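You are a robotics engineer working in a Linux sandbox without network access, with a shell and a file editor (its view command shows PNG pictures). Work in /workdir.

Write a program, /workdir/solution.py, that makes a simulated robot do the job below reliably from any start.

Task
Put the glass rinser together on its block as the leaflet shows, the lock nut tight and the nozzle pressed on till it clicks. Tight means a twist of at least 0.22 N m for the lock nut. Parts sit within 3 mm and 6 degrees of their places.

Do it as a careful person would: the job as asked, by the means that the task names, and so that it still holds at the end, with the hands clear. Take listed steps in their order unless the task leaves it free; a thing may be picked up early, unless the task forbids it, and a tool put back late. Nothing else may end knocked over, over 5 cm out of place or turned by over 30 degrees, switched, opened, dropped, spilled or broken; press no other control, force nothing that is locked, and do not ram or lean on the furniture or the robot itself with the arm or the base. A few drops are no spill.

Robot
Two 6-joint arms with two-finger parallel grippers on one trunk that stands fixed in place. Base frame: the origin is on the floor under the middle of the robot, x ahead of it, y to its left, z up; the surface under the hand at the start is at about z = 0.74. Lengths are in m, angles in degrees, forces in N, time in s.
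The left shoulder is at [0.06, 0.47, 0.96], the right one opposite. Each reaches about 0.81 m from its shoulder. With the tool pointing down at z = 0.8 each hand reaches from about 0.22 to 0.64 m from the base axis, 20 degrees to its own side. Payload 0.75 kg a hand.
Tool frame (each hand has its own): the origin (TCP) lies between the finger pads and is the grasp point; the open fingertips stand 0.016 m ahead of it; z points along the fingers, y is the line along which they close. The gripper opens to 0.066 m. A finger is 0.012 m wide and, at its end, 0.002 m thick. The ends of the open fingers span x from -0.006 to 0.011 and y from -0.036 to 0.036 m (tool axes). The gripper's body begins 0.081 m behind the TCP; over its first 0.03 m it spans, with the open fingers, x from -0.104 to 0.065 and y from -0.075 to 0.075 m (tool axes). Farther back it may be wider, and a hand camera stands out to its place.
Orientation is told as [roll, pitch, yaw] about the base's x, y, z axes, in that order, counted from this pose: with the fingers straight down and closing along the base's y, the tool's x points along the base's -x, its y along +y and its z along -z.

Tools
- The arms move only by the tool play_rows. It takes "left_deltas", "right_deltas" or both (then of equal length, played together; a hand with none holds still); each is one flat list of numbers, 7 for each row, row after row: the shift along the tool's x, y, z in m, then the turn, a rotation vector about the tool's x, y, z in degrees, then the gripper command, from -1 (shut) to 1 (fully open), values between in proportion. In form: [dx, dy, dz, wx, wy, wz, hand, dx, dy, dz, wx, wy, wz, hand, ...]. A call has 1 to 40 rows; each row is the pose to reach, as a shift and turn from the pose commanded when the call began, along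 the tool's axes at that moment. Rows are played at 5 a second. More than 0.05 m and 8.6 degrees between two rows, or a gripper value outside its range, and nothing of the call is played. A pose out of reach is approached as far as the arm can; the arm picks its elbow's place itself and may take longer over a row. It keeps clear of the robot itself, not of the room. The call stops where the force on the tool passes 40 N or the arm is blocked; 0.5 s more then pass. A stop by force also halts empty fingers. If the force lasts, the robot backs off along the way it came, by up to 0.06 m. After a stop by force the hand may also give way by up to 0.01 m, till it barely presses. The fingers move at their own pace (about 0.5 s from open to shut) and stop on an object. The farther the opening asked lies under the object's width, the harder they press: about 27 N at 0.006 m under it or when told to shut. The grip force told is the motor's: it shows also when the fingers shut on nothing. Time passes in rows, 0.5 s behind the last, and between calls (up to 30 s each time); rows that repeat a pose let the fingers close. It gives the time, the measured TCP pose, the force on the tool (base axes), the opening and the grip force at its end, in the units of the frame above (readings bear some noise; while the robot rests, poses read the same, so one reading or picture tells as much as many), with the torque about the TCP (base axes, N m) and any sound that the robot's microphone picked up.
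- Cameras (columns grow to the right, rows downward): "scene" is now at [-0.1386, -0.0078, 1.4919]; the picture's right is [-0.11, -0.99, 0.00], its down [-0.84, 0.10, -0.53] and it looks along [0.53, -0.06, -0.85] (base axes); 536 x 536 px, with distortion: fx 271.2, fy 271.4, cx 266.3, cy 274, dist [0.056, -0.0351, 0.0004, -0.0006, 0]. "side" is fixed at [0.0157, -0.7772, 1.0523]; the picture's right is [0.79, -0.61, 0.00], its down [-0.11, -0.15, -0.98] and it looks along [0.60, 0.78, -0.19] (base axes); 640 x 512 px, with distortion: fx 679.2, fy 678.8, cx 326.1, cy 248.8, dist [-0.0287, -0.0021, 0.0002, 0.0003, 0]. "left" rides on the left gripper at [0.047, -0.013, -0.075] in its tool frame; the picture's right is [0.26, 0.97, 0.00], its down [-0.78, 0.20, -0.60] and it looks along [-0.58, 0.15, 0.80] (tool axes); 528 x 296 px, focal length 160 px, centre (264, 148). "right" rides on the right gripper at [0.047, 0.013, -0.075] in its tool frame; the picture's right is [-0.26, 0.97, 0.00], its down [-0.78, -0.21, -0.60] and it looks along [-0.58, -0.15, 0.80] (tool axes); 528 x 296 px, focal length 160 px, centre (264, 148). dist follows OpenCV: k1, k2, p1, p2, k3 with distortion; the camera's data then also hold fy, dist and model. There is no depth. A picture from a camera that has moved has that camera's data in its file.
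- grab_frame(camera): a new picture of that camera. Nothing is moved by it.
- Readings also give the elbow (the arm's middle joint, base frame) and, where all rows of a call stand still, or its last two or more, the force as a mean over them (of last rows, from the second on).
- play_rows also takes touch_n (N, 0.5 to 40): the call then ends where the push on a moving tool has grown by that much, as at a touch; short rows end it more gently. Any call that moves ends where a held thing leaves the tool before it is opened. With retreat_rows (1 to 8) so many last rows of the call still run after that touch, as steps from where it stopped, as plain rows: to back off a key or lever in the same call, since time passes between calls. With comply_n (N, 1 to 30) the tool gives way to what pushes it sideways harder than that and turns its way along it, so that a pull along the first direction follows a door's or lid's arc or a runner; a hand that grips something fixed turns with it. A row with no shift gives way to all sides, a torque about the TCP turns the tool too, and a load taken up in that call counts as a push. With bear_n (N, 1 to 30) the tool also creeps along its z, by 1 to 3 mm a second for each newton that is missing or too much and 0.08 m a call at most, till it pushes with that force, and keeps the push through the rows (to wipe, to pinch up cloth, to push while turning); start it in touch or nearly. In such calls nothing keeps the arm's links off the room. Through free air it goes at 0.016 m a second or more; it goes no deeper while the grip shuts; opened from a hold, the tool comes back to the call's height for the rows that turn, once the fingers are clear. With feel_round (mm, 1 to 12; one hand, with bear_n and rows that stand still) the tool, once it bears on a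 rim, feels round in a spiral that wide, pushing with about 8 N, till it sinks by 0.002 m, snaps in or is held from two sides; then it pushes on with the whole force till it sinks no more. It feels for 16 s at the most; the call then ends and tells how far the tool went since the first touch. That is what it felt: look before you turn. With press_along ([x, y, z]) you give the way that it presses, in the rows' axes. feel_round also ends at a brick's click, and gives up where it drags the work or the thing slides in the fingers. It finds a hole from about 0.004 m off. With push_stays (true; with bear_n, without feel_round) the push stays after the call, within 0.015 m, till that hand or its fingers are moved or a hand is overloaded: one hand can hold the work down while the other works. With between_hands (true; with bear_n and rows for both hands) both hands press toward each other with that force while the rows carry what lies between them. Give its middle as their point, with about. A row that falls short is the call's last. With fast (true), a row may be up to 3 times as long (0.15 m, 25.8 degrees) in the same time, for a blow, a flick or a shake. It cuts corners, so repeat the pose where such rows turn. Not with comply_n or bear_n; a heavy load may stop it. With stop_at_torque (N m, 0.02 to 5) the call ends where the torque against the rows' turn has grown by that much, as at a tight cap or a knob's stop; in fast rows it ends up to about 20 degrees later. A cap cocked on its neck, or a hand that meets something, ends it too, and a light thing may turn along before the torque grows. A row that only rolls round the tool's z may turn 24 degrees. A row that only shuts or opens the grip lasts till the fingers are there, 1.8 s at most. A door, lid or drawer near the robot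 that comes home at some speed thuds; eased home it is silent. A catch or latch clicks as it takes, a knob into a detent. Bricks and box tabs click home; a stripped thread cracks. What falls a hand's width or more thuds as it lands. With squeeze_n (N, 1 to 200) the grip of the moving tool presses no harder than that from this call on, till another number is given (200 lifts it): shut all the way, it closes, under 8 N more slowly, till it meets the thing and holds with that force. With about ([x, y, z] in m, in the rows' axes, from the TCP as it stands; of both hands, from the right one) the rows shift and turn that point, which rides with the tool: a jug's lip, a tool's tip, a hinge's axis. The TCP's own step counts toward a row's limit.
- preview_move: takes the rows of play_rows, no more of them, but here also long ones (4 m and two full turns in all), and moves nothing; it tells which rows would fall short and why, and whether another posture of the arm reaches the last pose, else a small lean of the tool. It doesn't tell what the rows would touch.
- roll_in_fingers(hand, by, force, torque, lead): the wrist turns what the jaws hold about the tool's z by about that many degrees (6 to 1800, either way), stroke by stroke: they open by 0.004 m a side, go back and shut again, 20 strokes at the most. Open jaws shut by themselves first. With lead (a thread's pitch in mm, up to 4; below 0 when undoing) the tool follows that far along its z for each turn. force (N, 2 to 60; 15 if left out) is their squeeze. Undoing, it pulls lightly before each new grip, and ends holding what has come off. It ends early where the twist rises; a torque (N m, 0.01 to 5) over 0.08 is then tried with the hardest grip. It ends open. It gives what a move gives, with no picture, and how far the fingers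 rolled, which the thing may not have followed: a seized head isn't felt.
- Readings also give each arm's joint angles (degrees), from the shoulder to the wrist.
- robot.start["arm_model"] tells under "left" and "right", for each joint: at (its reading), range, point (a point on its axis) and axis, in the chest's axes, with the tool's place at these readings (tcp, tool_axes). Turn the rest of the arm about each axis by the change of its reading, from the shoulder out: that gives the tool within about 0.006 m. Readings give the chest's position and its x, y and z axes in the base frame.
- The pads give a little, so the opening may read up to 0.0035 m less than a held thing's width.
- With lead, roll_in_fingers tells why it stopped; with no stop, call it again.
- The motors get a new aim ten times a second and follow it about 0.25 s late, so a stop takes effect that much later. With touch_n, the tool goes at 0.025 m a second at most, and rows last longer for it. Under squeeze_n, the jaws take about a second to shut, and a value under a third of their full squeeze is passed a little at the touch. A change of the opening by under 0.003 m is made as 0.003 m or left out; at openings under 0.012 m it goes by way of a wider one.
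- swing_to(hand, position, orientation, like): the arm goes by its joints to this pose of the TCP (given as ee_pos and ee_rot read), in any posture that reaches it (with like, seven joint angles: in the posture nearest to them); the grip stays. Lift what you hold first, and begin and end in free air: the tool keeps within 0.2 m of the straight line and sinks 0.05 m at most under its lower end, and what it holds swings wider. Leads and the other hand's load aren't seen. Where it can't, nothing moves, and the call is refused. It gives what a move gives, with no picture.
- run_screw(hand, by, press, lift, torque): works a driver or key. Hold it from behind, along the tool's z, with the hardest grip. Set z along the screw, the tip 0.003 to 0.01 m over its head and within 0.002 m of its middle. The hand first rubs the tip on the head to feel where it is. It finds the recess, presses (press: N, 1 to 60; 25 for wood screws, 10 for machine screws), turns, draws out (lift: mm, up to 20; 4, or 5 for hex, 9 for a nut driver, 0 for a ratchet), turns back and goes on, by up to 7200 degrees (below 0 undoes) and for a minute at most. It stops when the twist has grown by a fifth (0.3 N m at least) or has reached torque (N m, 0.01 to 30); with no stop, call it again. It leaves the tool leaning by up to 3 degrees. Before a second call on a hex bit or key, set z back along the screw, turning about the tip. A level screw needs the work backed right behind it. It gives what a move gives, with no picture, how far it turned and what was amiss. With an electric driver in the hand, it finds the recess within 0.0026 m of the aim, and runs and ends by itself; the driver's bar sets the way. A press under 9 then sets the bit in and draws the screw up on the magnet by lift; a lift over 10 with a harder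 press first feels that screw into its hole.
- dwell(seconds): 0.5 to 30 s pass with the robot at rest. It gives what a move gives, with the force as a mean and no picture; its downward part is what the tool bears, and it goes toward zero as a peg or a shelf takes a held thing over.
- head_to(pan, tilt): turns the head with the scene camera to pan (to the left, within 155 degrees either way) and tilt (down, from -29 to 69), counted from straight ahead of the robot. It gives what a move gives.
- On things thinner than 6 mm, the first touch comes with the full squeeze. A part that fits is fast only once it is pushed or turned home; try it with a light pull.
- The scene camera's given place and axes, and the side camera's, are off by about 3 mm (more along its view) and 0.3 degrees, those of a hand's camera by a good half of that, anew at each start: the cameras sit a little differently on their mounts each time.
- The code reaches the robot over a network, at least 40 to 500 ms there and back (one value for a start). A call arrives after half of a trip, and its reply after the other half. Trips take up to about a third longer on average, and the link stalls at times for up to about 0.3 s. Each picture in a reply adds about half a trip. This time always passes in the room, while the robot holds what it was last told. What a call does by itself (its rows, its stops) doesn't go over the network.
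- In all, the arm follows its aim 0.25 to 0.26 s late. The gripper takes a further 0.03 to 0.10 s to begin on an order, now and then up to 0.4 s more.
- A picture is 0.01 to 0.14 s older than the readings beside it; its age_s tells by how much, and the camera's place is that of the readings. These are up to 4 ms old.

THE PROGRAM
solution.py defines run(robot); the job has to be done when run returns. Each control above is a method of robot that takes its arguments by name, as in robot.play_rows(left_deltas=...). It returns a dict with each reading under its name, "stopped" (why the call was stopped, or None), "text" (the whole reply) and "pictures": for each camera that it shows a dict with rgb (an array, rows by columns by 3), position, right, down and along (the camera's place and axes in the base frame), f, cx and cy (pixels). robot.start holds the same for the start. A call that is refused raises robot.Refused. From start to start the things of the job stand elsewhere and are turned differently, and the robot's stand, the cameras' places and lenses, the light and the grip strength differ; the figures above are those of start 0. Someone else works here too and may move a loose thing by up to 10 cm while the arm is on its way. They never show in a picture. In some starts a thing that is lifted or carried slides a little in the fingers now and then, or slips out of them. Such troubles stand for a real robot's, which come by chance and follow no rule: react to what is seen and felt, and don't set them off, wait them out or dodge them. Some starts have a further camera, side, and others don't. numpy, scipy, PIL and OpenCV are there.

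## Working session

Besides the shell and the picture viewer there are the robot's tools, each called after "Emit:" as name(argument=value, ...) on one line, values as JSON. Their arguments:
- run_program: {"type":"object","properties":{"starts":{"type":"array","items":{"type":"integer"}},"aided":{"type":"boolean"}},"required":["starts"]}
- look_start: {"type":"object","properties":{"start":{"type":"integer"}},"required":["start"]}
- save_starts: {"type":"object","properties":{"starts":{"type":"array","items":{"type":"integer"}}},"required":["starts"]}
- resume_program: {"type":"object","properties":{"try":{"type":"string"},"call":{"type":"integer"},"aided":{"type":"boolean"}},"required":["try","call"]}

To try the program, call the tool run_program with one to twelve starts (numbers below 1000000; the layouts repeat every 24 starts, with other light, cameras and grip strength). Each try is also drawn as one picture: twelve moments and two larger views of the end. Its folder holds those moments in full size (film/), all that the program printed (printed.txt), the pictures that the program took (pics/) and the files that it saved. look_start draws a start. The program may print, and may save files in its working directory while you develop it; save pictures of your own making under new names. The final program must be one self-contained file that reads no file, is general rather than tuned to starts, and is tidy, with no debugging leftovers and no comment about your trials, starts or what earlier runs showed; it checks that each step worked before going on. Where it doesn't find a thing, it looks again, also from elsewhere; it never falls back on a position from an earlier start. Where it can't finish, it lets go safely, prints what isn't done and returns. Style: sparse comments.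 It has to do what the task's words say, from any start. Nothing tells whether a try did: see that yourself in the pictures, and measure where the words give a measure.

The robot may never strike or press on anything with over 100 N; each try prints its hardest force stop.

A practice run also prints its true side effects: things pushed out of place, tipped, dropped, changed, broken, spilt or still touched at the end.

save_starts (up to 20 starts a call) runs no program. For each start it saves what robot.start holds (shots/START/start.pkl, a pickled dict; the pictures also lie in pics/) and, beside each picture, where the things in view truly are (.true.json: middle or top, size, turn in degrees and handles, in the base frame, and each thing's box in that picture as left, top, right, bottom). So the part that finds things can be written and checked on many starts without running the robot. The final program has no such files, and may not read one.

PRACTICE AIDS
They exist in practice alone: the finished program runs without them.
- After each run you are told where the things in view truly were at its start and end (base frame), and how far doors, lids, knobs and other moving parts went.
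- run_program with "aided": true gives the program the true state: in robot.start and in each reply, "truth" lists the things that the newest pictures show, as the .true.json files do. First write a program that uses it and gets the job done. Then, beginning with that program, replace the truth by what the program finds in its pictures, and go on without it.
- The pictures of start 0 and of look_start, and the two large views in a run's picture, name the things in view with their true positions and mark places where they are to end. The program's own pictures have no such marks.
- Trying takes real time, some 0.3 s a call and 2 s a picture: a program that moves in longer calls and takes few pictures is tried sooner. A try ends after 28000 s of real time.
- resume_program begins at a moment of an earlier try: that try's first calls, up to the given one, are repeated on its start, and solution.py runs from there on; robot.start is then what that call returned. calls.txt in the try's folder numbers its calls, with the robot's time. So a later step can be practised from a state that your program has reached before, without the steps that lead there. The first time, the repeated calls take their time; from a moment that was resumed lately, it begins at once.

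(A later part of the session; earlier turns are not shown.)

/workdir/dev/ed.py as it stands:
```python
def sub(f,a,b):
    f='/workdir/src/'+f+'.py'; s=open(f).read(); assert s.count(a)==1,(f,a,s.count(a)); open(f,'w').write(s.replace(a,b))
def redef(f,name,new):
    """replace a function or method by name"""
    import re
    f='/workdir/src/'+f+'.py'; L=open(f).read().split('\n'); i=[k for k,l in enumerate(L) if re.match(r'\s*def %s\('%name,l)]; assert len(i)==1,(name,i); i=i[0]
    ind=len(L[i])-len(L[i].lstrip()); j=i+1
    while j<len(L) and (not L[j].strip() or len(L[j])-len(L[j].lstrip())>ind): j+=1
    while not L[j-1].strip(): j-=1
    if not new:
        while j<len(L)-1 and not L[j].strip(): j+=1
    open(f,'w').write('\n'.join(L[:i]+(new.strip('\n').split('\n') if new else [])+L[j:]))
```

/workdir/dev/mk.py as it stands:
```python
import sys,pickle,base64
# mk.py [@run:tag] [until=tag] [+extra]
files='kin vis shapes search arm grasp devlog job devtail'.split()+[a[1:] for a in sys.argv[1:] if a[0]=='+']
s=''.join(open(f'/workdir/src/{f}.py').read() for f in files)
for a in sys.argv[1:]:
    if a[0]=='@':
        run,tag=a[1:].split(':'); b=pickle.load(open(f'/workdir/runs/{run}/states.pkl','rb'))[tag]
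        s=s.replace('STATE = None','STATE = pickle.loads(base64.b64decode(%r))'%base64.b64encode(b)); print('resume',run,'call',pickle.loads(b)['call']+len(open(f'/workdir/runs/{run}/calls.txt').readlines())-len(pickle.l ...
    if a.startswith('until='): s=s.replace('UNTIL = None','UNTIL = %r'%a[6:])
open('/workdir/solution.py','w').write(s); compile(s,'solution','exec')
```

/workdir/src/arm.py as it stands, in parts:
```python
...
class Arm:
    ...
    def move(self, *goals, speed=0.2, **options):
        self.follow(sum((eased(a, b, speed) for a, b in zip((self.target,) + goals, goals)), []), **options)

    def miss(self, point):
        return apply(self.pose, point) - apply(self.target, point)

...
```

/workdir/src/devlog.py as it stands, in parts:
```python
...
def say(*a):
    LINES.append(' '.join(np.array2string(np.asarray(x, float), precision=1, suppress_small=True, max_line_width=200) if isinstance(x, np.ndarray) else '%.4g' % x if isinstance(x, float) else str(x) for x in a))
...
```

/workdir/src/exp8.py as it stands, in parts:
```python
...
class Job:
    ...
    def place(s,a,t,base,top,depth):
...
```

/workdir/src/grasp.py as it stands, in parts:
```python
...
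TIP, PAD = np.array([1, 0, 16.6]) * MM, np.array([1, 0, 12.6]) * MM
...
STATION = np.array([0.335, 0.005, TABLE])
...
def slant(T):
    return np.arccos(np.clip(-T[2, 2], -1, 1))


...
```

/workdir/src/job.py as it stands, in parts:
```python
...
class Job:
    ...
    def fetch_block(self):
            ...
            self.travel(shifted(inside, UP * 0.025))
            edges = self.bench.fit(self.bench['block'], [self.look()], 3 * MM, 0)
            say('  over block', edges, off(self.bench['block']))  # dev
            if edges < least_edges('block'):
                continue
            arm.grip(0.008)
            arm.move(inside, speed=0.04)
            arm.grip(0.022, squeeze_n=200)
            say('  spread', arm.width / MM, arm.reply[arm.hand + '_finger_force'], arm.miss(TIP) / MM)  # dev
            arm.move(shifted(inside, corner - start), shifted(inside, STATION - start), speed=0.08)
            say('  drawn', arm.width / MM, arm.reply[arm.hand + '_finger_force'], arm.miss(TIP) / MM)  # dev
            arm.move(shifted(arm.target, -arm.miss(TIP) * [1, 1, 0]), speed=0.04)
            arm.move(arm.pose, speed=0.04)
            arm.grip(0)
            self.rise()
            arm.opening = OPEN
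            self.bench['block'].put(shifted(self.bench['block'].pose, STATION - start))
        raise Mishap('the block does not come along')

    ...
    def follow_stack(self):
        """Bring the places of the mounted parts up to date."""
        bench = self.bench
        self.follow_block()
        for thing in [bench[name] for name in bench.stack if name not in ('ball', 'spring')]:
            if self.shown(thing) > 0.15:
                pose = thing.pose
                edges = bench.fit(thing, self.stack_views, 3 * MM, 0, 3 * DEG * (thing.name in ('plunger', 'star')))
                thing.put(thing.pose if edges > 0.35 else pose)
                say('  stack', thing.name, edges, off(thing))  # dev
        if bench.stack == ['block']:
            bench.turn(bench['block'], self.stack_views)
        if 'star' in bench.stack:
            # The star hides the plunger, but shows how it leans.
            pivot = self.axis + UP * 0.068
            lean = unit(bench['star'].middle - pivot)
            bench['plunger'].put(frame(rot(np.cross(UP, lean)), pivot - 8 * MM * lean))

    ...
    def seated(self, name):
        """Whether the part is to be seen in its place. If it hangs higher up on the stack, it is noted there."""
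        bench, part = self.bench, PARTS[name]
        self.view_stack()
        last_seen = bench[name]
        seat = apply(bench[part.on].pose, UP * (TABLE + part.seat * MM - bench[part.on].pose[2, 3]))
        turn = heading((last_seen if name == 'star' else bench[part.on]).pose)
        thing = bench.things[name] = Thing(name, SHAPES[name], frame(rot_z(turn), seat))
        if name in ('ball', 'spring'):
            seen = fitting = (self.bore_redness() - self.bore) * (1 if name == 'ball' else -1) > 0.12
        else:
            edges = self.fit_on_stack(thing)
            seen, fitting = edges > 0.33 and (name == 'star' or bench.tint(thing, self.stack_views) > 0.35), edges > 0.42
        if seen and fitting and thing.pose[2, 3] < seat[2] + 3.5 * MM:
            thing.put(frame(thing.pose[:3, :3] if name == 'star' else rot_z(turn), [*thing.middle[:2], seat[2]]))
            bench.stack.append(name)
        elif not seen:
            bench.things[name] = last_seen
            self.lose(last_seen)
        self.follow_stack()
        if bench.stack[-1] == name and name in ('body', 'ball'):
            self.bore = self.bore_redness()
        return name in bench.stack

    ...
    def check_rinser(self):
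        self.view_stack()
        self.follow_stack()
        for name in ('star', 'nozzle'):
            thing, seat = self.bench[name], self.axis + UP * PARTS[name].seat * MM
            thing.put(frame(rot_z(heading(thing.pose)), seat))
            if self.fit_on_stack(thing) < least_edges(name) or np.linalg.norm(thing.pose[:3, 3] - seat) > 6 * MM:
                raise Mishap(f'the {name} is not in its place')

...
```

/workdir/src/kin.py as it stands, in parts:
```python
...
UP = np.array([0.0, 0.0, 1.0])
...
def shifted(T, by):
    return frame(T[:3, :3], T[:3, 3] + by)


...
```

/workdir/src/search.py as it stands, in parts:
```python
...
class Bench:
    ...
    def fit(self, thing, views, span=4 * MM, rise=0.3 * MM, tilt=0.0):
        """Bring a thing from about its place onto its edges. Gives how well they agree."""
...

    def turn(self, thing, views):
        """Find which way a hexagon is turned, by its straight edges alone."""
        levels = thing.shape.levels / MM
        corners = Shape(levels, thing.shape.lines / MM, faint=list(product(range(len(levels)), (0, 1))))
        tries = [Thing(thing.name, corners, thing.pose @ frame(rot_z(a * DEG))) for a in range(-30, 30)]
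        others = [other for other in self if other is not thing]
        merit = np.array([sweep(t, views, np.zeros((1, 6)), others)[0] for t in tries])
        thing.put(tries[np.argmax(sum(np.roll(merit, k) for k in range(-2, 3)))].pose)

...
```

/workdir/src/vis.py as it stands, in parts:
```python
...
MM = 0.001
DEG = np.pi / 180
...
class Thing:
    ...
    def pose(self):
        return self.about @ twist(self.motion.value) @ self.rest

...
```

```bash
cd /workdir/runs; sed -n '/STATE bring/,/STATE body/p' 052_start142/dev.txt | grep -v settle | cut -c1-170 | head -60; grep -h "over block" 052_*/dev.txt | cut -c1-90
```

```text
STATE bring_the_block_within_reach 34 t 74.9
  found block at [502  41 760] err [ 3.5 -1.5  0.1] tilt 0/0 yawerr -0 85,80
  over block 0.1394 at [597  14 760] err [-93.7  25.4   0.1] tilt 0/0 yawerr -1
  NOT found block <block [597, 14, 760] [740, 780] t0 y-96.0> 13,26
  found block at [597  14 760] err [ 3.1 -1.   0.6] tilt 0/0 yawerr -1 83,78
  over block 0.744 at [597  14 760] err [ 3.8 -1.3  0.6] tilt 0/0 yawerr -1
  spread 18.7 0 [ 2.8 -1.6  4. ]
  drawn 21.7 0 [ 0.4 -0.   0. ]
  NOT found block <block [587, 17, 760] [740, 780] t0 y-95.0>
  search [300. 100. 740.]
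  NOT found block <block [587, 17, 760] [740, 780] t0 y-95.0>
  search [ 300. -100.  740.]
  NOT found block <block [587, 17, 760] [740, 780] t0 y-95.0>
  search [420. 100. 740.]
  found block at [587  17 760] err [ 3.3 -1.1 -0.3] tilt 0/0 yawerr -7 82,66 25,30
  found block at [587  17 760] err [ 3.4 -1.2  0.5] tilt 0/0 yawerr -1 85,79
  over block 0.7317 at [587  17 760] err [ 4.1 -1.2  0.5] tilt 0/0 yawerr -1
  spread 20.3 0 [ 3.2 -1.2  6.1]
  drawn 22.2 0 [-0.7 -0.6  1.3]
  NOT found block <block [581, 19, 760] [740, 780] t0 y-95.0>
  search [300. 100. 740.]
  NOT found block <block [581, 19, 760] [740, 780] t0 y-95.0>
  search [ 300. -100.  740.]
  NOT found block <block [581, 19, 760] [740, 780] t0 y-95.0>
  search [420. 100. 740.]
  found block at [581  19 760] err [ 3.6 -1.3  0. ] tilt 0/0 yawerr -8 81,67
  found block at [581  19 760] err [ 3.8 -1.5  0.7] tilt 0/0 yawerr -1 84,79
  over block 0.6918 at [581  19 760] err [ 4.3 -1.5  0.7] tilt 0/0 yawerr -1
  spread 17.5 0.2 [ 1.6 -0.1  3.5]
  drawn 21.5 0.2 [1.7 0.4 2. ]
MISHAP the block does not come along
  NOT found block <block [558, 24, 760] [740, 780] t0 y-95.0>
  search [300. 100. 740.]
  NOT found block <block [558, 24, 760] [740, 780] t0 y-95.0> 27,26 21,17
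  search [ 300. -100.  740.]
  NOT found block <block [558, 24, 760] [740, 780] t0 y-95.0> 31,22 22,20
  search [420. 100. 740.]
  found block at [558  24 760] err [ 3.1 -1.5 -0.1] tilt 0/0 yawerr -7 83,65
  found block at [558  24 760] err [ 3.4 -1.8  0.3] tilt 0/0 yawerr 0 85,79
  over block 0.7484 at [558  24 760] err [ 4.2 -1.7  0.3] tilt 0/0 yawerr 0
  spread 10.5 0 [0.1 0.5 0.4]
  drawn 20.3 0 [24.9 13.7  9.6]
  found block at [331   2 760] err [ 3.6 -1.5  0.7] tilt 0/0 yawerr 1 88,80
STATE body 180 t 517.3
  over block 0.5935 at [492  81 760] err [-1.1  0.1 -0.4] tilt 0/0 yawerr -1
  over block 0.4187 at [487 -59 760] err [1.3 2.5 0.8] tilt 0/0 yawerr -1
  over block 0.7057 at [503  34 760] err [ 2.7  0.2 -0.8] tilt 0/0 yawerr -0
  over block 0.8369 at [511  30 760] err [-3.6  0.4 -0. ] tilt 0/0 yawerr 0
  over block 0.5045 at [489  84 760] err [-2.2  0.4  1.2] tilt 0/0 yawerr -3
  over block 0.5877 at [513 -10 760] err [2.4 2.  0.2] tilt 0/0 yawerr 1
  over block 0.7256 at [496 -68 760] err [ 1.6 -1.1 -0.3] tilt 0/0 yawerr -1
  over block 0.7351 at [498  85 760] err [ 2.1 -3.7 -0.2] tilt 0/0 yawerr -1
  over block 0.6469 at [543 -16 760] err [ 3.6 -0.4  0.1] tilt 0/0 yawerr 2
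  over block 0.7654 at [504 -21 760] err [ 2.8 -1.3  0.1] tilt 0/0 yawerr 3
  over block 0.7983 at [502 -11 760] err [-2.7  2.2 -0.6] tilt 0/0 yawerr 1
  over block 0.1394 at [597  14 760] err [-93.7  25.4   0.1] tilt 0/0 yawerr -1
  over block 0.744 at [597  14 760] err [ 3.8 -1.3  0.6] tilt 0/0 yawerr -1
  over block 0.7317 at [587  17 760] err [ 4.1 -1.2  0.5] tilt 0/0 yawerr -1
  over block 0.6918 at [581  19 760] err [ 4.3 -1.5  0.7] tilt 0/0 yawerr -1
  over block 0.7484 at [558  24 760] err [ 4.2 -1.7  0.3] tilt 0/0 yawerr 0
  over block 0.5098 at [487  -6 760] err [-0.6  1.3  0.9] tilt 0/0 yawerr 1
```

```bash
cd /workdir/runs; sed -n '/STATE ball /,/STATE spring /p' 052_start130/dev.txt | grep -v settle | cut -c1-170 | head -24; echo; sed -n '/STATE star_held/,/STATE nozzle /p' 052_start126/dev.txt | grep -v settle | cut -c1-210 | head -40; grep -h "out of reach" 052_*/dev.txt | cut -c1-260
```

```text
STATE ball 89 t 226.1
  found ball at [413 333 750] err [-5.7  0.8  8. ] tilt 0/0 52,59 48,56
  hold cost 10.55 clear, slant, lean, q5, opening, pad 2.357 0 0 -1.415 24 [ 0. -0.  6.]
  over ball 0.6566 at [413 333 750] err [-6.3  0.9  8. ] tilt 0/0
  at ball at [413 333 750] err [-6.5  1.7  8. ] tilt 0/0
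  grip 0 21.3
MISHAP the ball is not in the fingers
  widest 0.5148 [-0.2 -0.3 -0. ]
  stack block 0.5176 at [345   6 760] err [-3.   0.4  1.2] tilt 0/0 yawerr -4
  stack body 0.7921 at [345   5 791] err [-1.9  0.8  0. ] tilt 0/0 yawerr -4
  found ball at [413 331 750] err [-5.3  0.9  7.9] tilt 0/16 52,60 48,60
  hold cost 10.75 clear, slant, lean, q5, opening, pad 2.333 0 0 -1.655 24 [ 0. -0.  6.]
  over ball 0.6061 at [413 331 750] err [-5.9  0.8  7.9] tilt 0/16
  at ball at [413 331 750] err [-6.7  1.7  7.9] tilt 0/16
  grip 0 21.1
MISHAP the ball is not in the fingers
  widest 0.5179 [ 0.2  0.2 -0. ]
  stack block 0.3494 at [345   6 760] err [-2.8  0.6  1.2] tilt 0/0 yawerr -4
  stack body 0.7334 at [345   5 791] err [-1.9  0.8  0. ] tilt 0/0 yawerr -4
  found ball at [414 329 750] err [-2.5  1.2  0.1] tilt 0/33 56,64 45,62
  hold cost 28.02 clear, slant, lean, q5, opening, pad 1.466 12 12 -16.13 24 [2.4 0.  5.8]
  over ball 0.9091 at [414 329 750] err [-3.1  0.8  0.1] tilt 0/33
  at ball at [414 329 750] err [-2.4  1.   0.1] tilt 0/33
  grip 11.1 5.6

STATE star_held 555 t 1169
  in hand [ 0.  -0.2  0.4 -1.3  0.5 -0.4] 0.6445 at [345  12 866] err [6.6 3.  1.4] tilt 1/2
  in hand [ 0.1  0.1 -0.6 -2.5  0.3 -0.5] 0.6772 at [347  14 869] err [5.8 2.7 1.3] tilt 1/1
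  in hand [-0.3 -0.3  0.9 -0.5  1.9  0.2] 0.6044 at [346  12 851] err [6.5 2.7 0.9] tilt 3/3
  down 6 short 0.2783 [0.6 0.1 1.1] [1.7, 2.8, 1.3] <star [346, 12, 851] [845, 858] t3 y-135.0> <plunger [346, 13, 827] [799, 854] t5 y5.0>
  in hand [ 0.5  0.3 -1.  -1.9  1.7 -0.5] 0.6282 at [346  13 847] err [5.6 2.5 1.9] tilt 2/2
  down 14 short 5.321 [0.6 0.5 4.4] [-0.6, 1.0, 1.5] <star [346, 13, 847] [840, 853] t2 y-135.0> <plunger [346, 13, 827] [799, 855] t6 y5.0>
CAUGHT star
  in hand [ 0.6  0.2 -0.7 -0.4  2.9  0.1] 0.6096 at [347  13 867] err [5. 3. 2.] tilt 3/2
  in hand [ 0.2  0.2 -0.7 -2.   0.3 -1. ] 0.6604 at [346  13 850] err [5.7 2.6 1.5] tilt 3/1
  down 6 short -0.4702 [-0.1 -0.7  0.6] [-0.2, 0.4, 2.1] <star [346, 13, 850] [844, 855] t1 y-134.0> <plunger [346, 13, 827] [799, 855] t6 y5.0>
  in hand [ 0.2  0.3 -0.9 -2.   0.2 -1.1] 0.6562 at [346  13 842] err [5.7 2.7 2.1] tilt 3/1
  down 14 short 0.1365 [-0.1 -0.6  1.1] [-1.0, -1.9, 1.6] <star [346, 13, 842] [837, 847] t1 y-134.0> <plunger [347, 14, 827] [799, 855] t7 y5.0>
  SEATED? star 0.6318 0.6434 tint 0.0 high 4.643 at [344  11 840] err [4.6 1.7 3.6] tilt 5/3
  widest 0.6618 [-0.5 -0.   0. ]
  stack plunger 0.3675 at [345  13 827] err [-1.8 -2.1  0. ] tilt 5/3
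  stack dish 0.6476 at [345  12 810] err [-0.9  0.   0. ] tilt 0/0
  stack washer 0.4278 at [345  12 805] err [-1.  -0.1  0.5] tilt 0/0
  stack nut 0.4545 at [345  12 813] err [-0.9 -0.7  0. ] tilt 0/0
  stack boot 0.3902 at [345  12 827] err [ 1.3  0.  -0. ] tilt 0/0
MISHAP the star is not in its place
  SEATED? star 0.684 0.6841 tint 0.0 high 4.248 at [344  11 840] err [4.7 1.7 3.3] tilt 5/3
  widest 0.6653 [ 0.2 -0.1  0. ]
  stack plunger 0.4839 at [345  13 827] err [-2.3 -0.6  0. ] tilt 6/3
  stack dish 0.6641 at [345  12 810] err [-0.8 -0.   0. ] tilt 0/0
  stack washer 0.6241 at [345  12 805] err [-1.4 -0.2  0.5] tilt 0/0
  stack nut 0.4504 at [345  12 813] err [-1.7 -1.   0. ] tilt 0/0
  stack boot 0.3413 at [345  12 827] err [ 1.5 -0.1 -0. ] tilt 0/0
  widest 0.6785 [-0.2  0.1  0. ]
  stack plunger 0.4473 at [345  13 827] err [-2.3 -1.2  0. ] tilt 5/3
  stack dish 0.6802 at [345  12 810] err [-0.9  0.   0. ] tilt 0/0
  stack washer 0.6236 at [345  12 805] err [-1.6 -0.3  0.5] tilt 0/0
  stack nut 0.5284 at [345  12 813] err [-2.3 -1.3  0. ] tilt 0/0
  stack boot 0.2216 at [345  12 827] err [ 1.3  0.  -0. ] tilt 0/0
  hold cost 6.565 clear, slant, lean, q5, opening, pad 5.068 5.056 4 -90.5 19 [-18.6  13.5   2. ]
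  over star 0.551 at [344  11 840] err [5.3 1.4 3.3] tilt 5/3
  at star at [344  11 840] err [5.8 2.  3.3] tilt 5/3
  grip 7 21.9
  in hand [ 0.5  0.5  0.4  0.   0.8 -0.4] 0.4827 at [343  10 866] err [7.3 2.5 4.7] tilt 4/3
  in hand [-0.3 -0.2  4.5  0.6  1.7 -0.2] 0.5808 at [343  10 866] err [6.7 3.3 1.1] tilt 4/3
   ! 537 left hand out of reach, approached as far as the arm can: row 29 (row 29: the arm would meet the robot's body; short by 0.01 m and 0.0 degrees)
   ! 527 right hand out of reach, approached as far as the arm can: row 29 (row 29: the arm would meet the robot's body; short by 0.006 m and 0.0 degrees)
   ! 700 left hand out of reach, approached as far as the arm can: row 29 (row 29: the arm would meet the robot's body; short by 0.006 m and 0.0 degrees)
   ! 534 right hand out of reach, approached as far as the arm can: row 31 (row 31: the arm would meet the robot's body; short by 0.01 m and 0.0 degrees)
```

```bash
cd /workdir/runs; for d in 05[012]_*; do grep -A3 -m1 "found block.*" <(sed -n '/STATE bring/,/STATE body/p' $d/dev.txt) | grep -E "found|spread|drawn" | sed -e 's/err.*//' | tr '\n' ' ' | cut -c1-150; echo; done; grep -n "" 052_start142/calls.txt | sed -n 48,75p | cut -c1-150
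```

```text
  found block at [492  81 760]    spread 15.6 0.1 [0.5 0.1 0.5]   drawn 18.2 0.1 [9.  7.4 2.2]   found block at [343   7 760]  

  found block at [487 -59 760]    spread 16 0 [-0.2 -0.9 -0.1]   drawn 18.9 0.1 [11.8 -7.8  3. ]   found block at [345  -1 760]  

  found block at [503  34 760]    spread 17.5 0.1 [0.8 0.4 1.4]   drawn 19.1 0.2 [8.9 8.4 2.3]   found block at [339  10 760]  

  found block at [511  30 760]    spread 16.5 0.1 [0.4 0.5 0.7]   drawn 21.3 0 [20.5 10.6  6.9]   found block at [347  11 760]  

  found block at [489  84 760]    spread 15.7 0 [-0.2  0.7 -1. ]   drawn 16.1 0 [8.4 7.3 0.9]   found block at [343   9 760]  

  found block at [513 -10 760]    spread 15.3 0 [ 0.6 -0.3  0.4]   drawn 20.4 0 [ 24.3 -13.5   8.2]   found block at [339   8 760]  

  found block at [496 -67 760]    spread 18.1 0.1 [ 0.6 -0.7  0.7]   drawn 18.5 0.1 [11.  -9.7  2.4]   found block at [342   4 760]  

  found block at [498  85 760]    spread 13.9 0.1 [-0.8  1.2 -1.7]   drawn 15.1 0.1 [ 2.5  8.4 -1. ]   found block at [335   6 760]  

  found block at [581  38 760]    spread 17 0 [0.8 0.5 0.9]   drawn 18.6 0.2 [9.5 6.9 3.1]   found block at [341   5 760]  

  found block at [543 -16 760]    spread 13.3 0.2 [0.2 0.6 1.3]   drawn 20.9 0.1 [18.4 -9.4  7.9]   found block at [346   3 760]  

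  found block at [502  41 760]    spread 14.8 0 [ 0.4  0.9 -0.2]   drawn 18 0.1 [8.9 8.4 1.1]   found block at [337   7 760]  

  found block at [529  97 760]    spread 17.4 0.1 [ 1.3  0.8 -0.6]   drawn 17.8 0.1 [5.9 5.9 0.7]   found block at [338   9 760]  

  found block at [489 -62 760]    spread 17.1 0 [ 0.6 -0.3  1.1]   drawn 18.5 0.1 [10.1 -7.8  2.2]   found block at [343   5 760]  

  found block at [487 -57 760]    spread 22.1 0 [-2.8  6.5 10.4]   drawn 22.1 0 [ 0.9 -1.  -0.4]   NOT found block <block [534, -80, 760] [740, 780] t

  found block at [581  38 760]    spread 17 0 [0.7 0.1 0.4]   drawn 19.2 0 [10.4  7.8  3.5]   found block at [343   7 760]  

  found block at [503 -60 760]    spread 16.3 0.1 [0.5 0.1 0.4]   drawn 21.2 0 [ 15.8 -10.1   5.8]   found block at [345  -1 760]  

  found block at [452 -68 760]    spread 19.1 0.1 [ 0.5 -0.1  0.6]   drawn 20.8 0.1 [ 16.3 -11.3   5.5]   found block at [347  -5 760]  

  found block at [512  45 760]    spread 22 0 [-1.   2.7 -3.5]   drawn 22 0 [0.1 0.5 1.1]   NOT found block <block [590, 58, 760] [740, 780] t0 y-92.0

  found block at [502 -51 760]    spread 13.9 0 [-0.6 -0.8 -1.7]   drawn 19.8 0.1 [ 7.7 -6.3  0.7]   found block at [342   3 760]  

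  found block at [511  49 760]    spread 17 0.1 [0.5 0.3 0.9]   drawn 20.5 0.1 [16.9 10.8  6.9]   found block at [345   2 760]  

  found block at [483  90 760]    spread 16.3 0 [0.4 0.5 0.4]   drawn 18.4 0.1 [9.5 7.5 2.1]   found block at [340  10 760]  

  found block at [462  35 760]    spread 17.8 0 [-0.2  1.4 -0.4]   drawn 18.3 0.1 [8.  7.1 0.2]   found block at [344   8 760]  

  found block at [529  97 760]    spread 17.4 0.1 [1.8 0.  1.1]   drawn 20 0.1 [9.7 7.9 3.5]   found block at [342  11 760]  

  found block at [513  40 760]    spread 17.5 0.1 [-0.   0.4  1.5]   drawn 20 0 [10.4  8.2  3. ]   found block at [342   8 760]  

  found block at [492  81 760]    spread 16.8 0.1 [0.9 0.5 0.4]   drawn 19.9 0 [13.   9.9  5.9] 

  found block at [487 -59 760]    spread 13.8 0.1 [-1.7 -1.3 -0.9]   drawn 20.1 0 [10.7 -8.2  3. ] 

  found block at [503  34 760]    spread 18 0.1 [0.3 0.8 1.4]   drawn 19.2 0.1 [8.2 8.2 2. ] 

  found block at [511  30 760]    spread 16.3 0 [ 1.3  0.2 -0.6]   drawn 17.7 0 [7.1 6.5 0.1] 

  found block at [489  84 760]    spread 17.8 0.1 [ 0.8 -0.   1.3]   drawn 20 0.1 [10.8 11.4  4.3] 

  found block at [513 -10 760]    spread 12.8 0 [ 0.7  1.3 -2. ]   drawn 19 0 [ 9.5 -8.7  0.4] 

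  found block at [496 -68 760]    spread 16.4 0 [-0.3 -0.8 -0.1]   drawn 17.5 0.1 [ 6.8 -8.7  0.4] 

  found block at [498  85 760]    spread 15.6 0.1 [ 1.3  0.7 -0. ]   drawn 16.7 0.1 [ 7.2 11.6  1. ] 

  found block at [543 -16 760]    spread 15.5 0.1 [ 0.  -0.3  2.3]   drawn 22.3 0.1 [ 0.3  0.4 -0.1] 

  found block at [502 -11 760]    spread 12.2 0.2 [-0.9 -0.7 -1. ]   drawn 20.7 0 [ 22.  -13.9   8.6] 

  found block at [502  41 760]    NOT found block <block [597, 14, 760] [740, 780] t0 y-96.0> 13,26   found block at [597  14 760]  

  found block at [487  -6 760]    spread 19.4 0.1 [2.2 0.1 1.8]   drawn 20.9 0 [ 21.1 -10.2   7. ] 

48:48 140.8 s grab_frame
49:49 147.0 s play_rows
50:50 147.3 s grab_frame
51:51 154.4 s play_rows
52:52 154.7 s grab_frame
53:53 159.5 s play_rows
54:54 159.8 s grab_frame
55:55 163.7 s play_rows
56:56 164.0 s grab_frame
57:57 165.8 s play_rows
58:58 167.8 s play_rows
59:59 169.6 s play_rows
60:60 176.1 s play_rows
61:61 177.5 s play_rows
62:62 178.9 s play_rows
63:63 180.3 s play_rows
64:64 182.5 s play_rows
65:65 190.0 s play_rows
66:66 190.3 s grab_frame
67:67 197.8 s play_rows
68:68 198.1 s grab_frame
69:69 203.1 s play_rows
70:70 203.4 s grab_frame
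71:71 207.2 s play_rows
72:72 207.5 s grab_frame
73:73 212.1 s play_rows
74:74 212.4 s grab_frame
75:75 217.4 s play_rows
```

```bash
cd /workdir/src; mkdir -p ../bak/052; cp *.py ../bak/052/; cat > /tmp/e3.py <<'E'
exec(open('../dev/ed.py').read())
sub('job',"""shifted(inside, STATION - start), speed=0.08)""","""shifted(inside, STATION - start), speed=0.08, pushes=down)""")
sub('job',"""            arm.move(shifted(arm.target, -arm.miss(TIP) * [1, 1, 0]), speed=0.04)""","""            arm.move(shifted(arm.target, -arm.miss(TIP) * [1, 1, 0]), speed=0.04, pushes=down)""")
sub('job',"""            say('  spread', arm.width / MM,""","""            # The more the fingers lean, the more they tend to ride up out of the pocket.
            down = -UP * (3 + 14 * np.sin(slant(inside)))
            say('  spread', slant(inside) / DEG, arm.width / MM,""")
sub('job',"""                pose = thing.pose
                edges = bench.fit(thing, self.stack_views, 3 * MM, 0,""","""                pose = thing.pose
                if thing.name == 'star':
                    bench.turn(thing, self.stack_views, 72)
                edges = bench.fit(thing, self.stack_views, 3 * MM, 0,""")
sub('search',"""    def turn(self, thing, views):
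        \"\"\"Find which way a hexagon is turned, by its straight edges alone.\"\"\"""","""    def turn(self, thing, views, period=60):
        \"\"\"Find which way a thing is turned, by its straight edges alone.\"\"\"""")
sub('search',"for a in range(-30, 30)]","for a in range(-period // 2, period // 2)]")
sub('job',"thing.pose[2, 3] < seat[2] + 3.5 * MM:","thing.pose[2, 3] < seat[2] + (5.5 if name == 'star' else 3.5) * MM:")
sub('job',"np.linalg.norm(thing.pose[:3, 3] - seat) > 6 * MM:","np.linalg.norm(thing.pose[:3, 3] - seat) > 8 * MM:")
E
python3 /tmp/e3.py; python3 ../dev/mk.py until=body; grep -h "SEATED? star" ../runs/05[012]_*/dev.txt | awk '$4>0.5{printf "%s(%s) ", $8,$12}'; echo;  grep -h "SEATED? nozzle" ../runs/052_start1{30,34,40}/dev.txt | cut -c1-130
```

```text
-0.9652(840]) 1.677(839]) 0.5878(840]) -0.4921(840]) 0.6442(840]) 0.2795(840]) 0.1335(840]) 0.1736(840]) 0.2887(839]) -0.6499(840]) -0.5803(840]) 0.3968(840]) 2.588(839]) -0.8581(839]) -0.1511(839]) 3.39(839]) -0.06048(839]) 1.657(839]) 0.6296(839]) 0.8299(839]) 0.8347(840]) 0.5659(839]) -0.2784(839]) 0.8004(840]) 1.503(839]) -0.543(840]) 0.2389(839]) 0.2409(840]) 4.643(840]) 4.248(840]) 0.4859(839]) 1.59(840]) 0.6418(840]) -0.1646(840]) -0.748(840]) 1.152(839]) 0.01447(840]) -0.995(840]) -1.468(840]) 0.5392(840]) -0.6882(840]) -2.282(840]) 1.403(840]) -0.6996(840]) 1.628(840]) -0.1611(840]) 0.4221(840]) 0.6273(840]) 0.4495(840]) -0.7851(840]) 1.805(840]) 0.2(840]) -0.3717(840]) 
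  SEATED? nozzle 0.506 0.6618 tint 0.8967247 high 2.867 at [482  75 856] err [-3.4  1.4  2.4] tilt 2/4
  SEATED? nozzle 0.7066 0.7066 tint 0.89486563 high 1.332 at [482  75 856] err [-2.7  1.1  0.8] tilt 2/4
  SEATED? nozzle 0.7619 0.7868 tint 0.92515403 high 6.769 at [495  77 856] err [-0.7 -1.7  6.2] tilt 4/3
  SEATED? nozzle 0.8116 0.8116 tint 0.9223606 high 1.706 at [495  77 856] err [ 1.2 -3.   1.2] tilt 3/3
  SEATED? nozzle 0.6398 0.6668 tint 0.91238546 high 7.602 at [537   1 856] err [-0.3 -4.3  7.1] tilt 2/3
  SEATED? nozzle 0.8074 0.8074 tint 0.89974433 high 3.071 at [537   1 856] err [ 1.9 -2.6  2.6] tilt 1/3
```

Emit:
run_program(starts=[142,140,141,143], aided=true)

```text
start 142: the program ran to its end; ended at 169 s after 56 calls; force stops 0; side effects: none; picture: runs/053_start142/film.png
truly, at the start (base frame, m): holding block middle [0.502, 0.041, 0.76], turned -97.0 degrees; valve body middle [0.458, 0.185, 0.769], turned -90.0 degrees; valve spring middle [0.419, 0.303, 0.753], turned -170.0 degrees; plunger middle [0.526, 0.319, 0.771], turned -163.0 degrees; rubber seal middle [0.538, 0.257, 0.755], turned -90.0 degrees; drip dish middle [0.593, -0.22, 0.754], turned -93.0 degrees; fibre washer middle [0.538, 0.179, 0.754], turned -90.0 degrees; rubber boot middle [0.562, 0.361, 0.752], turned 0.0 degrees; press star middle [0.477, -0.122, 0.76], turned -93.0 degrees; lock nut middle [0.626, 0.238, 0.75], turned -153.0 degrees; spray nozzle middle [0.463, -0.233, 0.756], turned -93.0 degrees; parts tray middle [0.541, -0.177, 0.751], turned -93.0 degrees; parts tray middle [0.538, 0.255, 0.748], turned -90.0 degrees
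truly, at the end (base frame, m): holding block middle [0.332, 0.0, 0.76], turned -93.0 degrees; valve body middle [0.458, 0.185, 0.769], turned -90.0 degrees; valve spring middle [0.419, 0.303, 0.753], turned -170.0 degrees; plunger middle [0.526, 0.319, 0.771], turned -163.0 degrees; rubber seal middle [0.538, 0.257, 0.755], turned -90.0 degrees; drip dish middle [0.593, -0.22, 0.754], turned -93.0 degrees; fibre washer middle [0.538, 0.179, 0.754], turned -90.0 degrees; rubber boot middle [0.562, 0.361, 0.752], turned 0.0 degrees; press star middle [0.477, -0.122, 0.76], turned -93.0 degrees; lock nut middle [0.626, 0.238, 0.75], turned -153.0 degrees; spray nozzle middle [0.463, -0.233, 0.756], turned -93.0 degrees; parts tray middle [0.541, -0.177, 0.751], turned -93.0 degrees; parts tray middle [0.538, 0.255, 0.748], turned -90.0 degrees

start 140: the program ran to its end; ended at 161 s after 57 calls; force stops 0; side effects: none; picture: runs/053_start140/film.png
truly, at the start (base frame, m): holding block middle [0.543, -0.016, 0.76], turned 169.0 degrees; valve body middle [0.458, 0.135, 0.769], turned -90.0 degrees; valve ball middle [0.458, 0.329, 0.758], turned -11.0 degrees; valve spring middle [0.421, 0.194, 0.753], turned -111.0 degrees; plunger middle [0.426, 0.274, 0.771], turned -5.0 degrees; rubber seal middle [0.538, 0.207, 0.755], turned -90.0 degrees; drip dish middle [0.593, -0.265, 0.754], turned -90.0 degrees; fibre washer middle [0.538, 0.129, 0.754], turned -90.0 degrees; rubber boot middle [0.623, 0.192, 0.752], turned -143.0 degrees; press star middle [0.472, -0.173, 0.76], turned -90.0 degrees; lock nut middle [0.611, 0.308, 0.75], turned 95.0 degrees; spray nozzle middle [0.463, -0.285, 0.756], turned -90.0 degrees; parts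 tray middle [0.538, 0.205, 0.748], turned -90.0 degrees; parts tray middle [0.538, -0.225, 0.751], turned -90.0 degrees
truly, at the end (base frame, m): holding block middle [0.337, 0.007, 0.76], turned 177.0 degrees; valve body middle [0.458, 0.135, 0.769], turned -90.0 degrees; valve ball middle [0.458, 0.329, 0.758], turned -11.0 degrees; valve spring middle [0.421, 0.194, 0.753], turned -111.0 degrees; plunger middle [0.426, 0.274, 0.771], turned -5.0 degrees; rubber seal middle [0.538, 0.207, 0.755], turned -90.0 degrees; drip dish middle [0.593, -0.265, 0.754], turned -90.0 degrees; fibre washer middle [0.538, 0.129, 0.754], turned -90.0 degrees; rubber boot middle [0.623, 0.192, 0.752], turned -143.0 degrees; press star middle [0.472, -0.173, 0.76], turned -90.0 degrees; lock nut middle [0.611, 0.308, 0.75], turned 95.0 degrees; spray nozzle middle [0.463, -0.285, 0.756], turned -90.0 degrees; parts tray middle [0.538, 0.205, 0.748], turned -90.0 degrees; parts tray middle [0.538, -0.225, 0.751], turned -90.0 degrees

start 141: the program ran to its end; ended at 166 s after 57 calls; force stops 0; side effects: none; picture: runs/053_start141/film.png
truly, at the start (base frame, m): holding block middle [0.502, -0.011, 0.76], turned -92.0 degrees; valve body middle [0.458, 0.135, 0.769], turned -90.0 degrees; valve ball middle [0.629, 0.276, 0.75], turned -70.0 degrees; valve spring middle [0.415, 0.224, 0.753], turned -108.0 degrees; plunger middle [0.498, 0.365, 0.767], turned -9.0 degrees; rubber seal middle [0.538, 0.207, 0.755], turned -90.0 degrees; drip dish middle [0.592, -0.272, 0.754], turned -95.0 degrees; fibre washer middle [0.538, 0.129, 0.754], turned -90.0 degrees; rubber boot middle [0.608, 0.212, 0.752], turned 78.0 degrees; press star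 middle [0.48, -0.17, 0.76], turned -95.0 degrees; lock nut middle [0.57, 0.367, 0.746], turned 172.0 degrees; spray nozzle middle [0.461, -0.28, 0.756], turned -95.0 degrees; parts tray middle [0.541, -0.227, 0.751], turned -95.0 degrees; parts tray middle [0.538, 0.205, 0.748], turned -90.0 degrees
truly, at the end (base frame, m): holding block middle [0.34, 0.007, 0.76], turned -104.0 degrees; valve body middle [0.458, 0.135, 0.769], turned -90.0 degrees; valve ball middle [0.629, 0.276, 0.75], turned -70.0 degrees; valve spring middle [0.415, 0.224, 0.753], turned -108.0 degrees; plunger middle [0.498, 0.365, 0.767], turned -9.0 degrees; rubber seal middle [0.538, 0.207, 0.755], turned -90.0 degrees; drip dish middle [0.592, -0.272, 0.754], turned -95.0 degrees; fibre washer middle [0.538, 0.129, 0.754], turned -90.0 degrees; rubber boot middle [0.608, 0.212, 0.752], turned 78.0 degrees; press star middle [0.48, -0.17, 0.76], turned -95.0 degrees; lock nut middle [0.57, 0.367, 0.746], turned 172.0 degrees; spray nozzle middle [0.461, -0.28, 0.756], turned -95.0 degrees; parts tray middle [0.538, 0.205, 0.748], turned -90.0 degrees; parts tray middle [0.541, -0.227, 0.751], turned -95.0 degrees

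start 143: the program ran to its end; ended at 171 s after 57 calls; force stops 0; side effects: none; picture: runs/053_start143/film.png
truly, at the start (base frame, m): holding block middle [0.487, -0.006, 0.76], turned -85.0 degrees; valve body middle [0.423, 0.18, 0.769], turned 134.0 degrees; valve spring middle [0.477, 0.293, 0.753], turned -41.0 degrees; plunger middle [0.547, 0.366, 0.767], turned 88.0 degrees; rubber seal middle [0.538, 0.207, 0.755], turned -90.0 degrees; drip dish middle [0.591, -0.258, 0.754], turned -90.0 degrees; fibre washer middle [0.538, 0.129, 0.754], turned -90.0 degrees; rubber boot middle [0.601, 0.28, 0.752], turned 76.0 degrees; press star middle [0.47, -0.167, 0.76], turned -90.0 degrees; lock nut middle [0.598, 0.175, 0.75], turned -95.0 degrees; spray nozzle middle [0.461, -0.278, 0.756], turned -90.0 degrees; parts tray middle [0.538, 0.205, 0.748], turned -90.0 degrees; parts tray middle [0.536, -0.218, 0.751], turned -90.0 degrees
truly, at the end (base frame, m): holding block middle [0.341, 0.006, 0.76], turned -86.0 degrees; valve body middle [0.423, 0.18, 0.769], turned 134.0 degrees; valve spring middle [0.477, 0.293, 0.753], turned -41.0 degrees; plunger middle [0.547, 0.366, 0.767], turned 88.0 degrees; rubber seal middle [0.538, 0.207, 0.755], turned -90.0 degrees; drip dish middle [0.591, -0.258, 0.754], turned -90.0 degrees; fibre washer middle [0.538, 0.129, 0.754], turned -90.0 degrees; rubber boot middle [0.601, 0.28, 0.752], turned 76.0 degrees; press star middle [0.47, -0.167, 0.76], turned -90.0 degrees; lock nut middle [0.598, 0.175, 0.75], turned -95.0 degrees; spray nozzle middle [0.461, -0.278, 0.756], turned -90.0 degrees; parts tray middle [0.538, 0.205, 0.748], turned -90.0 degrees; parts tray middle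 [0.536, -0.218, 0.751], turned -90.0 degrees
```

```bash
cd /workdir/runs; for d in 053_*; do grep -E "spread|drawn|  !" $d/dev.txt | tr '\n' ' ' | cut -c1-250; echo; done
```

```text
  spread 24 14.6 0.2 [ 0.6 -0.   1. ]   drawn 19.3 0.1 [ 23.1 -18.4   3.5] 

  spread 16 8.8 0.2 [-2.6 -1.2 -2.3]   drawn 19.4 0.1 [ 18.  -19.5   1.2] 

  spread 11 14 0.1 [ 0.1  0.8 -0.3]   drawn 18.5 0.2 [20.6 18.8  3.3] 

  spread 15 19.8 0.1 [1.9 0.2 2.1]   drawn 20.2 0 [ 20.4 -17.8   2.9] 
```

```bash
cd /workdir/src; cat > /tmp/e4.py <<'E'
exec(open('../dev/ed.py').read())
sub('job',"(3 + 14 * np.sin(slant(inside)))","(2 + 14 * np.sin(slant(inside)))")
E
python3 /tmp/e4.py; cat > ../dev/final.py <<'E'
# final.py [out]: the program without dev lines
import sys,ast,re
HEAD='''"""Put the glass rinser together on its block, in the leaflet's order.

The hand cameras calibrate the arms on the trays and find the parts by colour and edges. The block is drawn to where
both hands reach straight down, the parts go on one by one, each looked at in the fingers and on the stack, and the
block is pushed back to its place.
"""
'''
s=HEAD+''.join(l for f in 'kin vis shapes search arm grasp job'.split() for l in open(f'/workdir/src/{f}.py') if not l.rstrip().endswith('# dev'))
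open(sys.argv[1] if len(sys.argv)>1 else '/workdir/solution.py','w').write(s); T=ast.parse(s); g={}; exec(compile(s,'solution','exec'),g)
import builtins
loads={n.id for n in ast.walk(T) if isinstance(n,ast.Name) and isinstance(n.ctx,ast.Load)}|{n.attr for n in ast.walk(T) if isinstance(n,ast.Attribute) and isinstance(n.ctx,ast.Load)}
for n in ast.walk(T):
    if isinstance(n,(ast.FunctionDef,ast.ClassDef)) and n.name not in loads and n.name[0]!='_' and n.name!='run': print('unused def',n.name)
    if isinstance(n,ast.Attribute) and isinstance(n.ctx,ast.Store) and n.attr not in loads: print('unused attr',n.attr)
    if isinstance(n,ast.FunctionDef):
        st={m.id for m in ast.walk(n) if isinstance(m,ast.Name) and isinstance(m.ctx,ast.Store)}|{m.arg for m in ast.walk(n) if isinstance(m,ast.arg)}
        ld={m.id for m in ast.walk(n) if isinstance(m,ast.Name) and isinstance(m.ctx,ast.Load)}
        for v in st-ld-{'_','self'}: print('unused local',n.name,v)
for k in g:
    if k not in loads and k[0]!='_' and k!='run': print('unused global',k)
allst={m.id for m in ast.walk(T) if isinstance(m,ast.Name) and isinstance(m.ctx,ast.Store)}|{m.arg for m in ast.walk(T) if isinstance(m,ast.arg)}|{m.name for m in ast.walk(T) if isinstance(m,ast.FunctionDef)}
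for n in ast.walk(T):
    if isinstance(n,ast.Name) and n.id not in allst and n.id not in g and not hasattr(builtins,n.id): print('undefined',n.id,n.lineno)
L=s.split('\n'); print(len(L),'lines; over 125:',[i+1 for i,l in enumerate(L) if len(l)>125])
E
python3 ../dev/final.py /tmp/final.py; python3 ../dev/mk.py
```

```text
undefined mishap 1656
1690 lines; over 125: [774, 1081, 1114, 1283, 1284, 1323, 1340, 1362, 1399, 1438, 1460]
```

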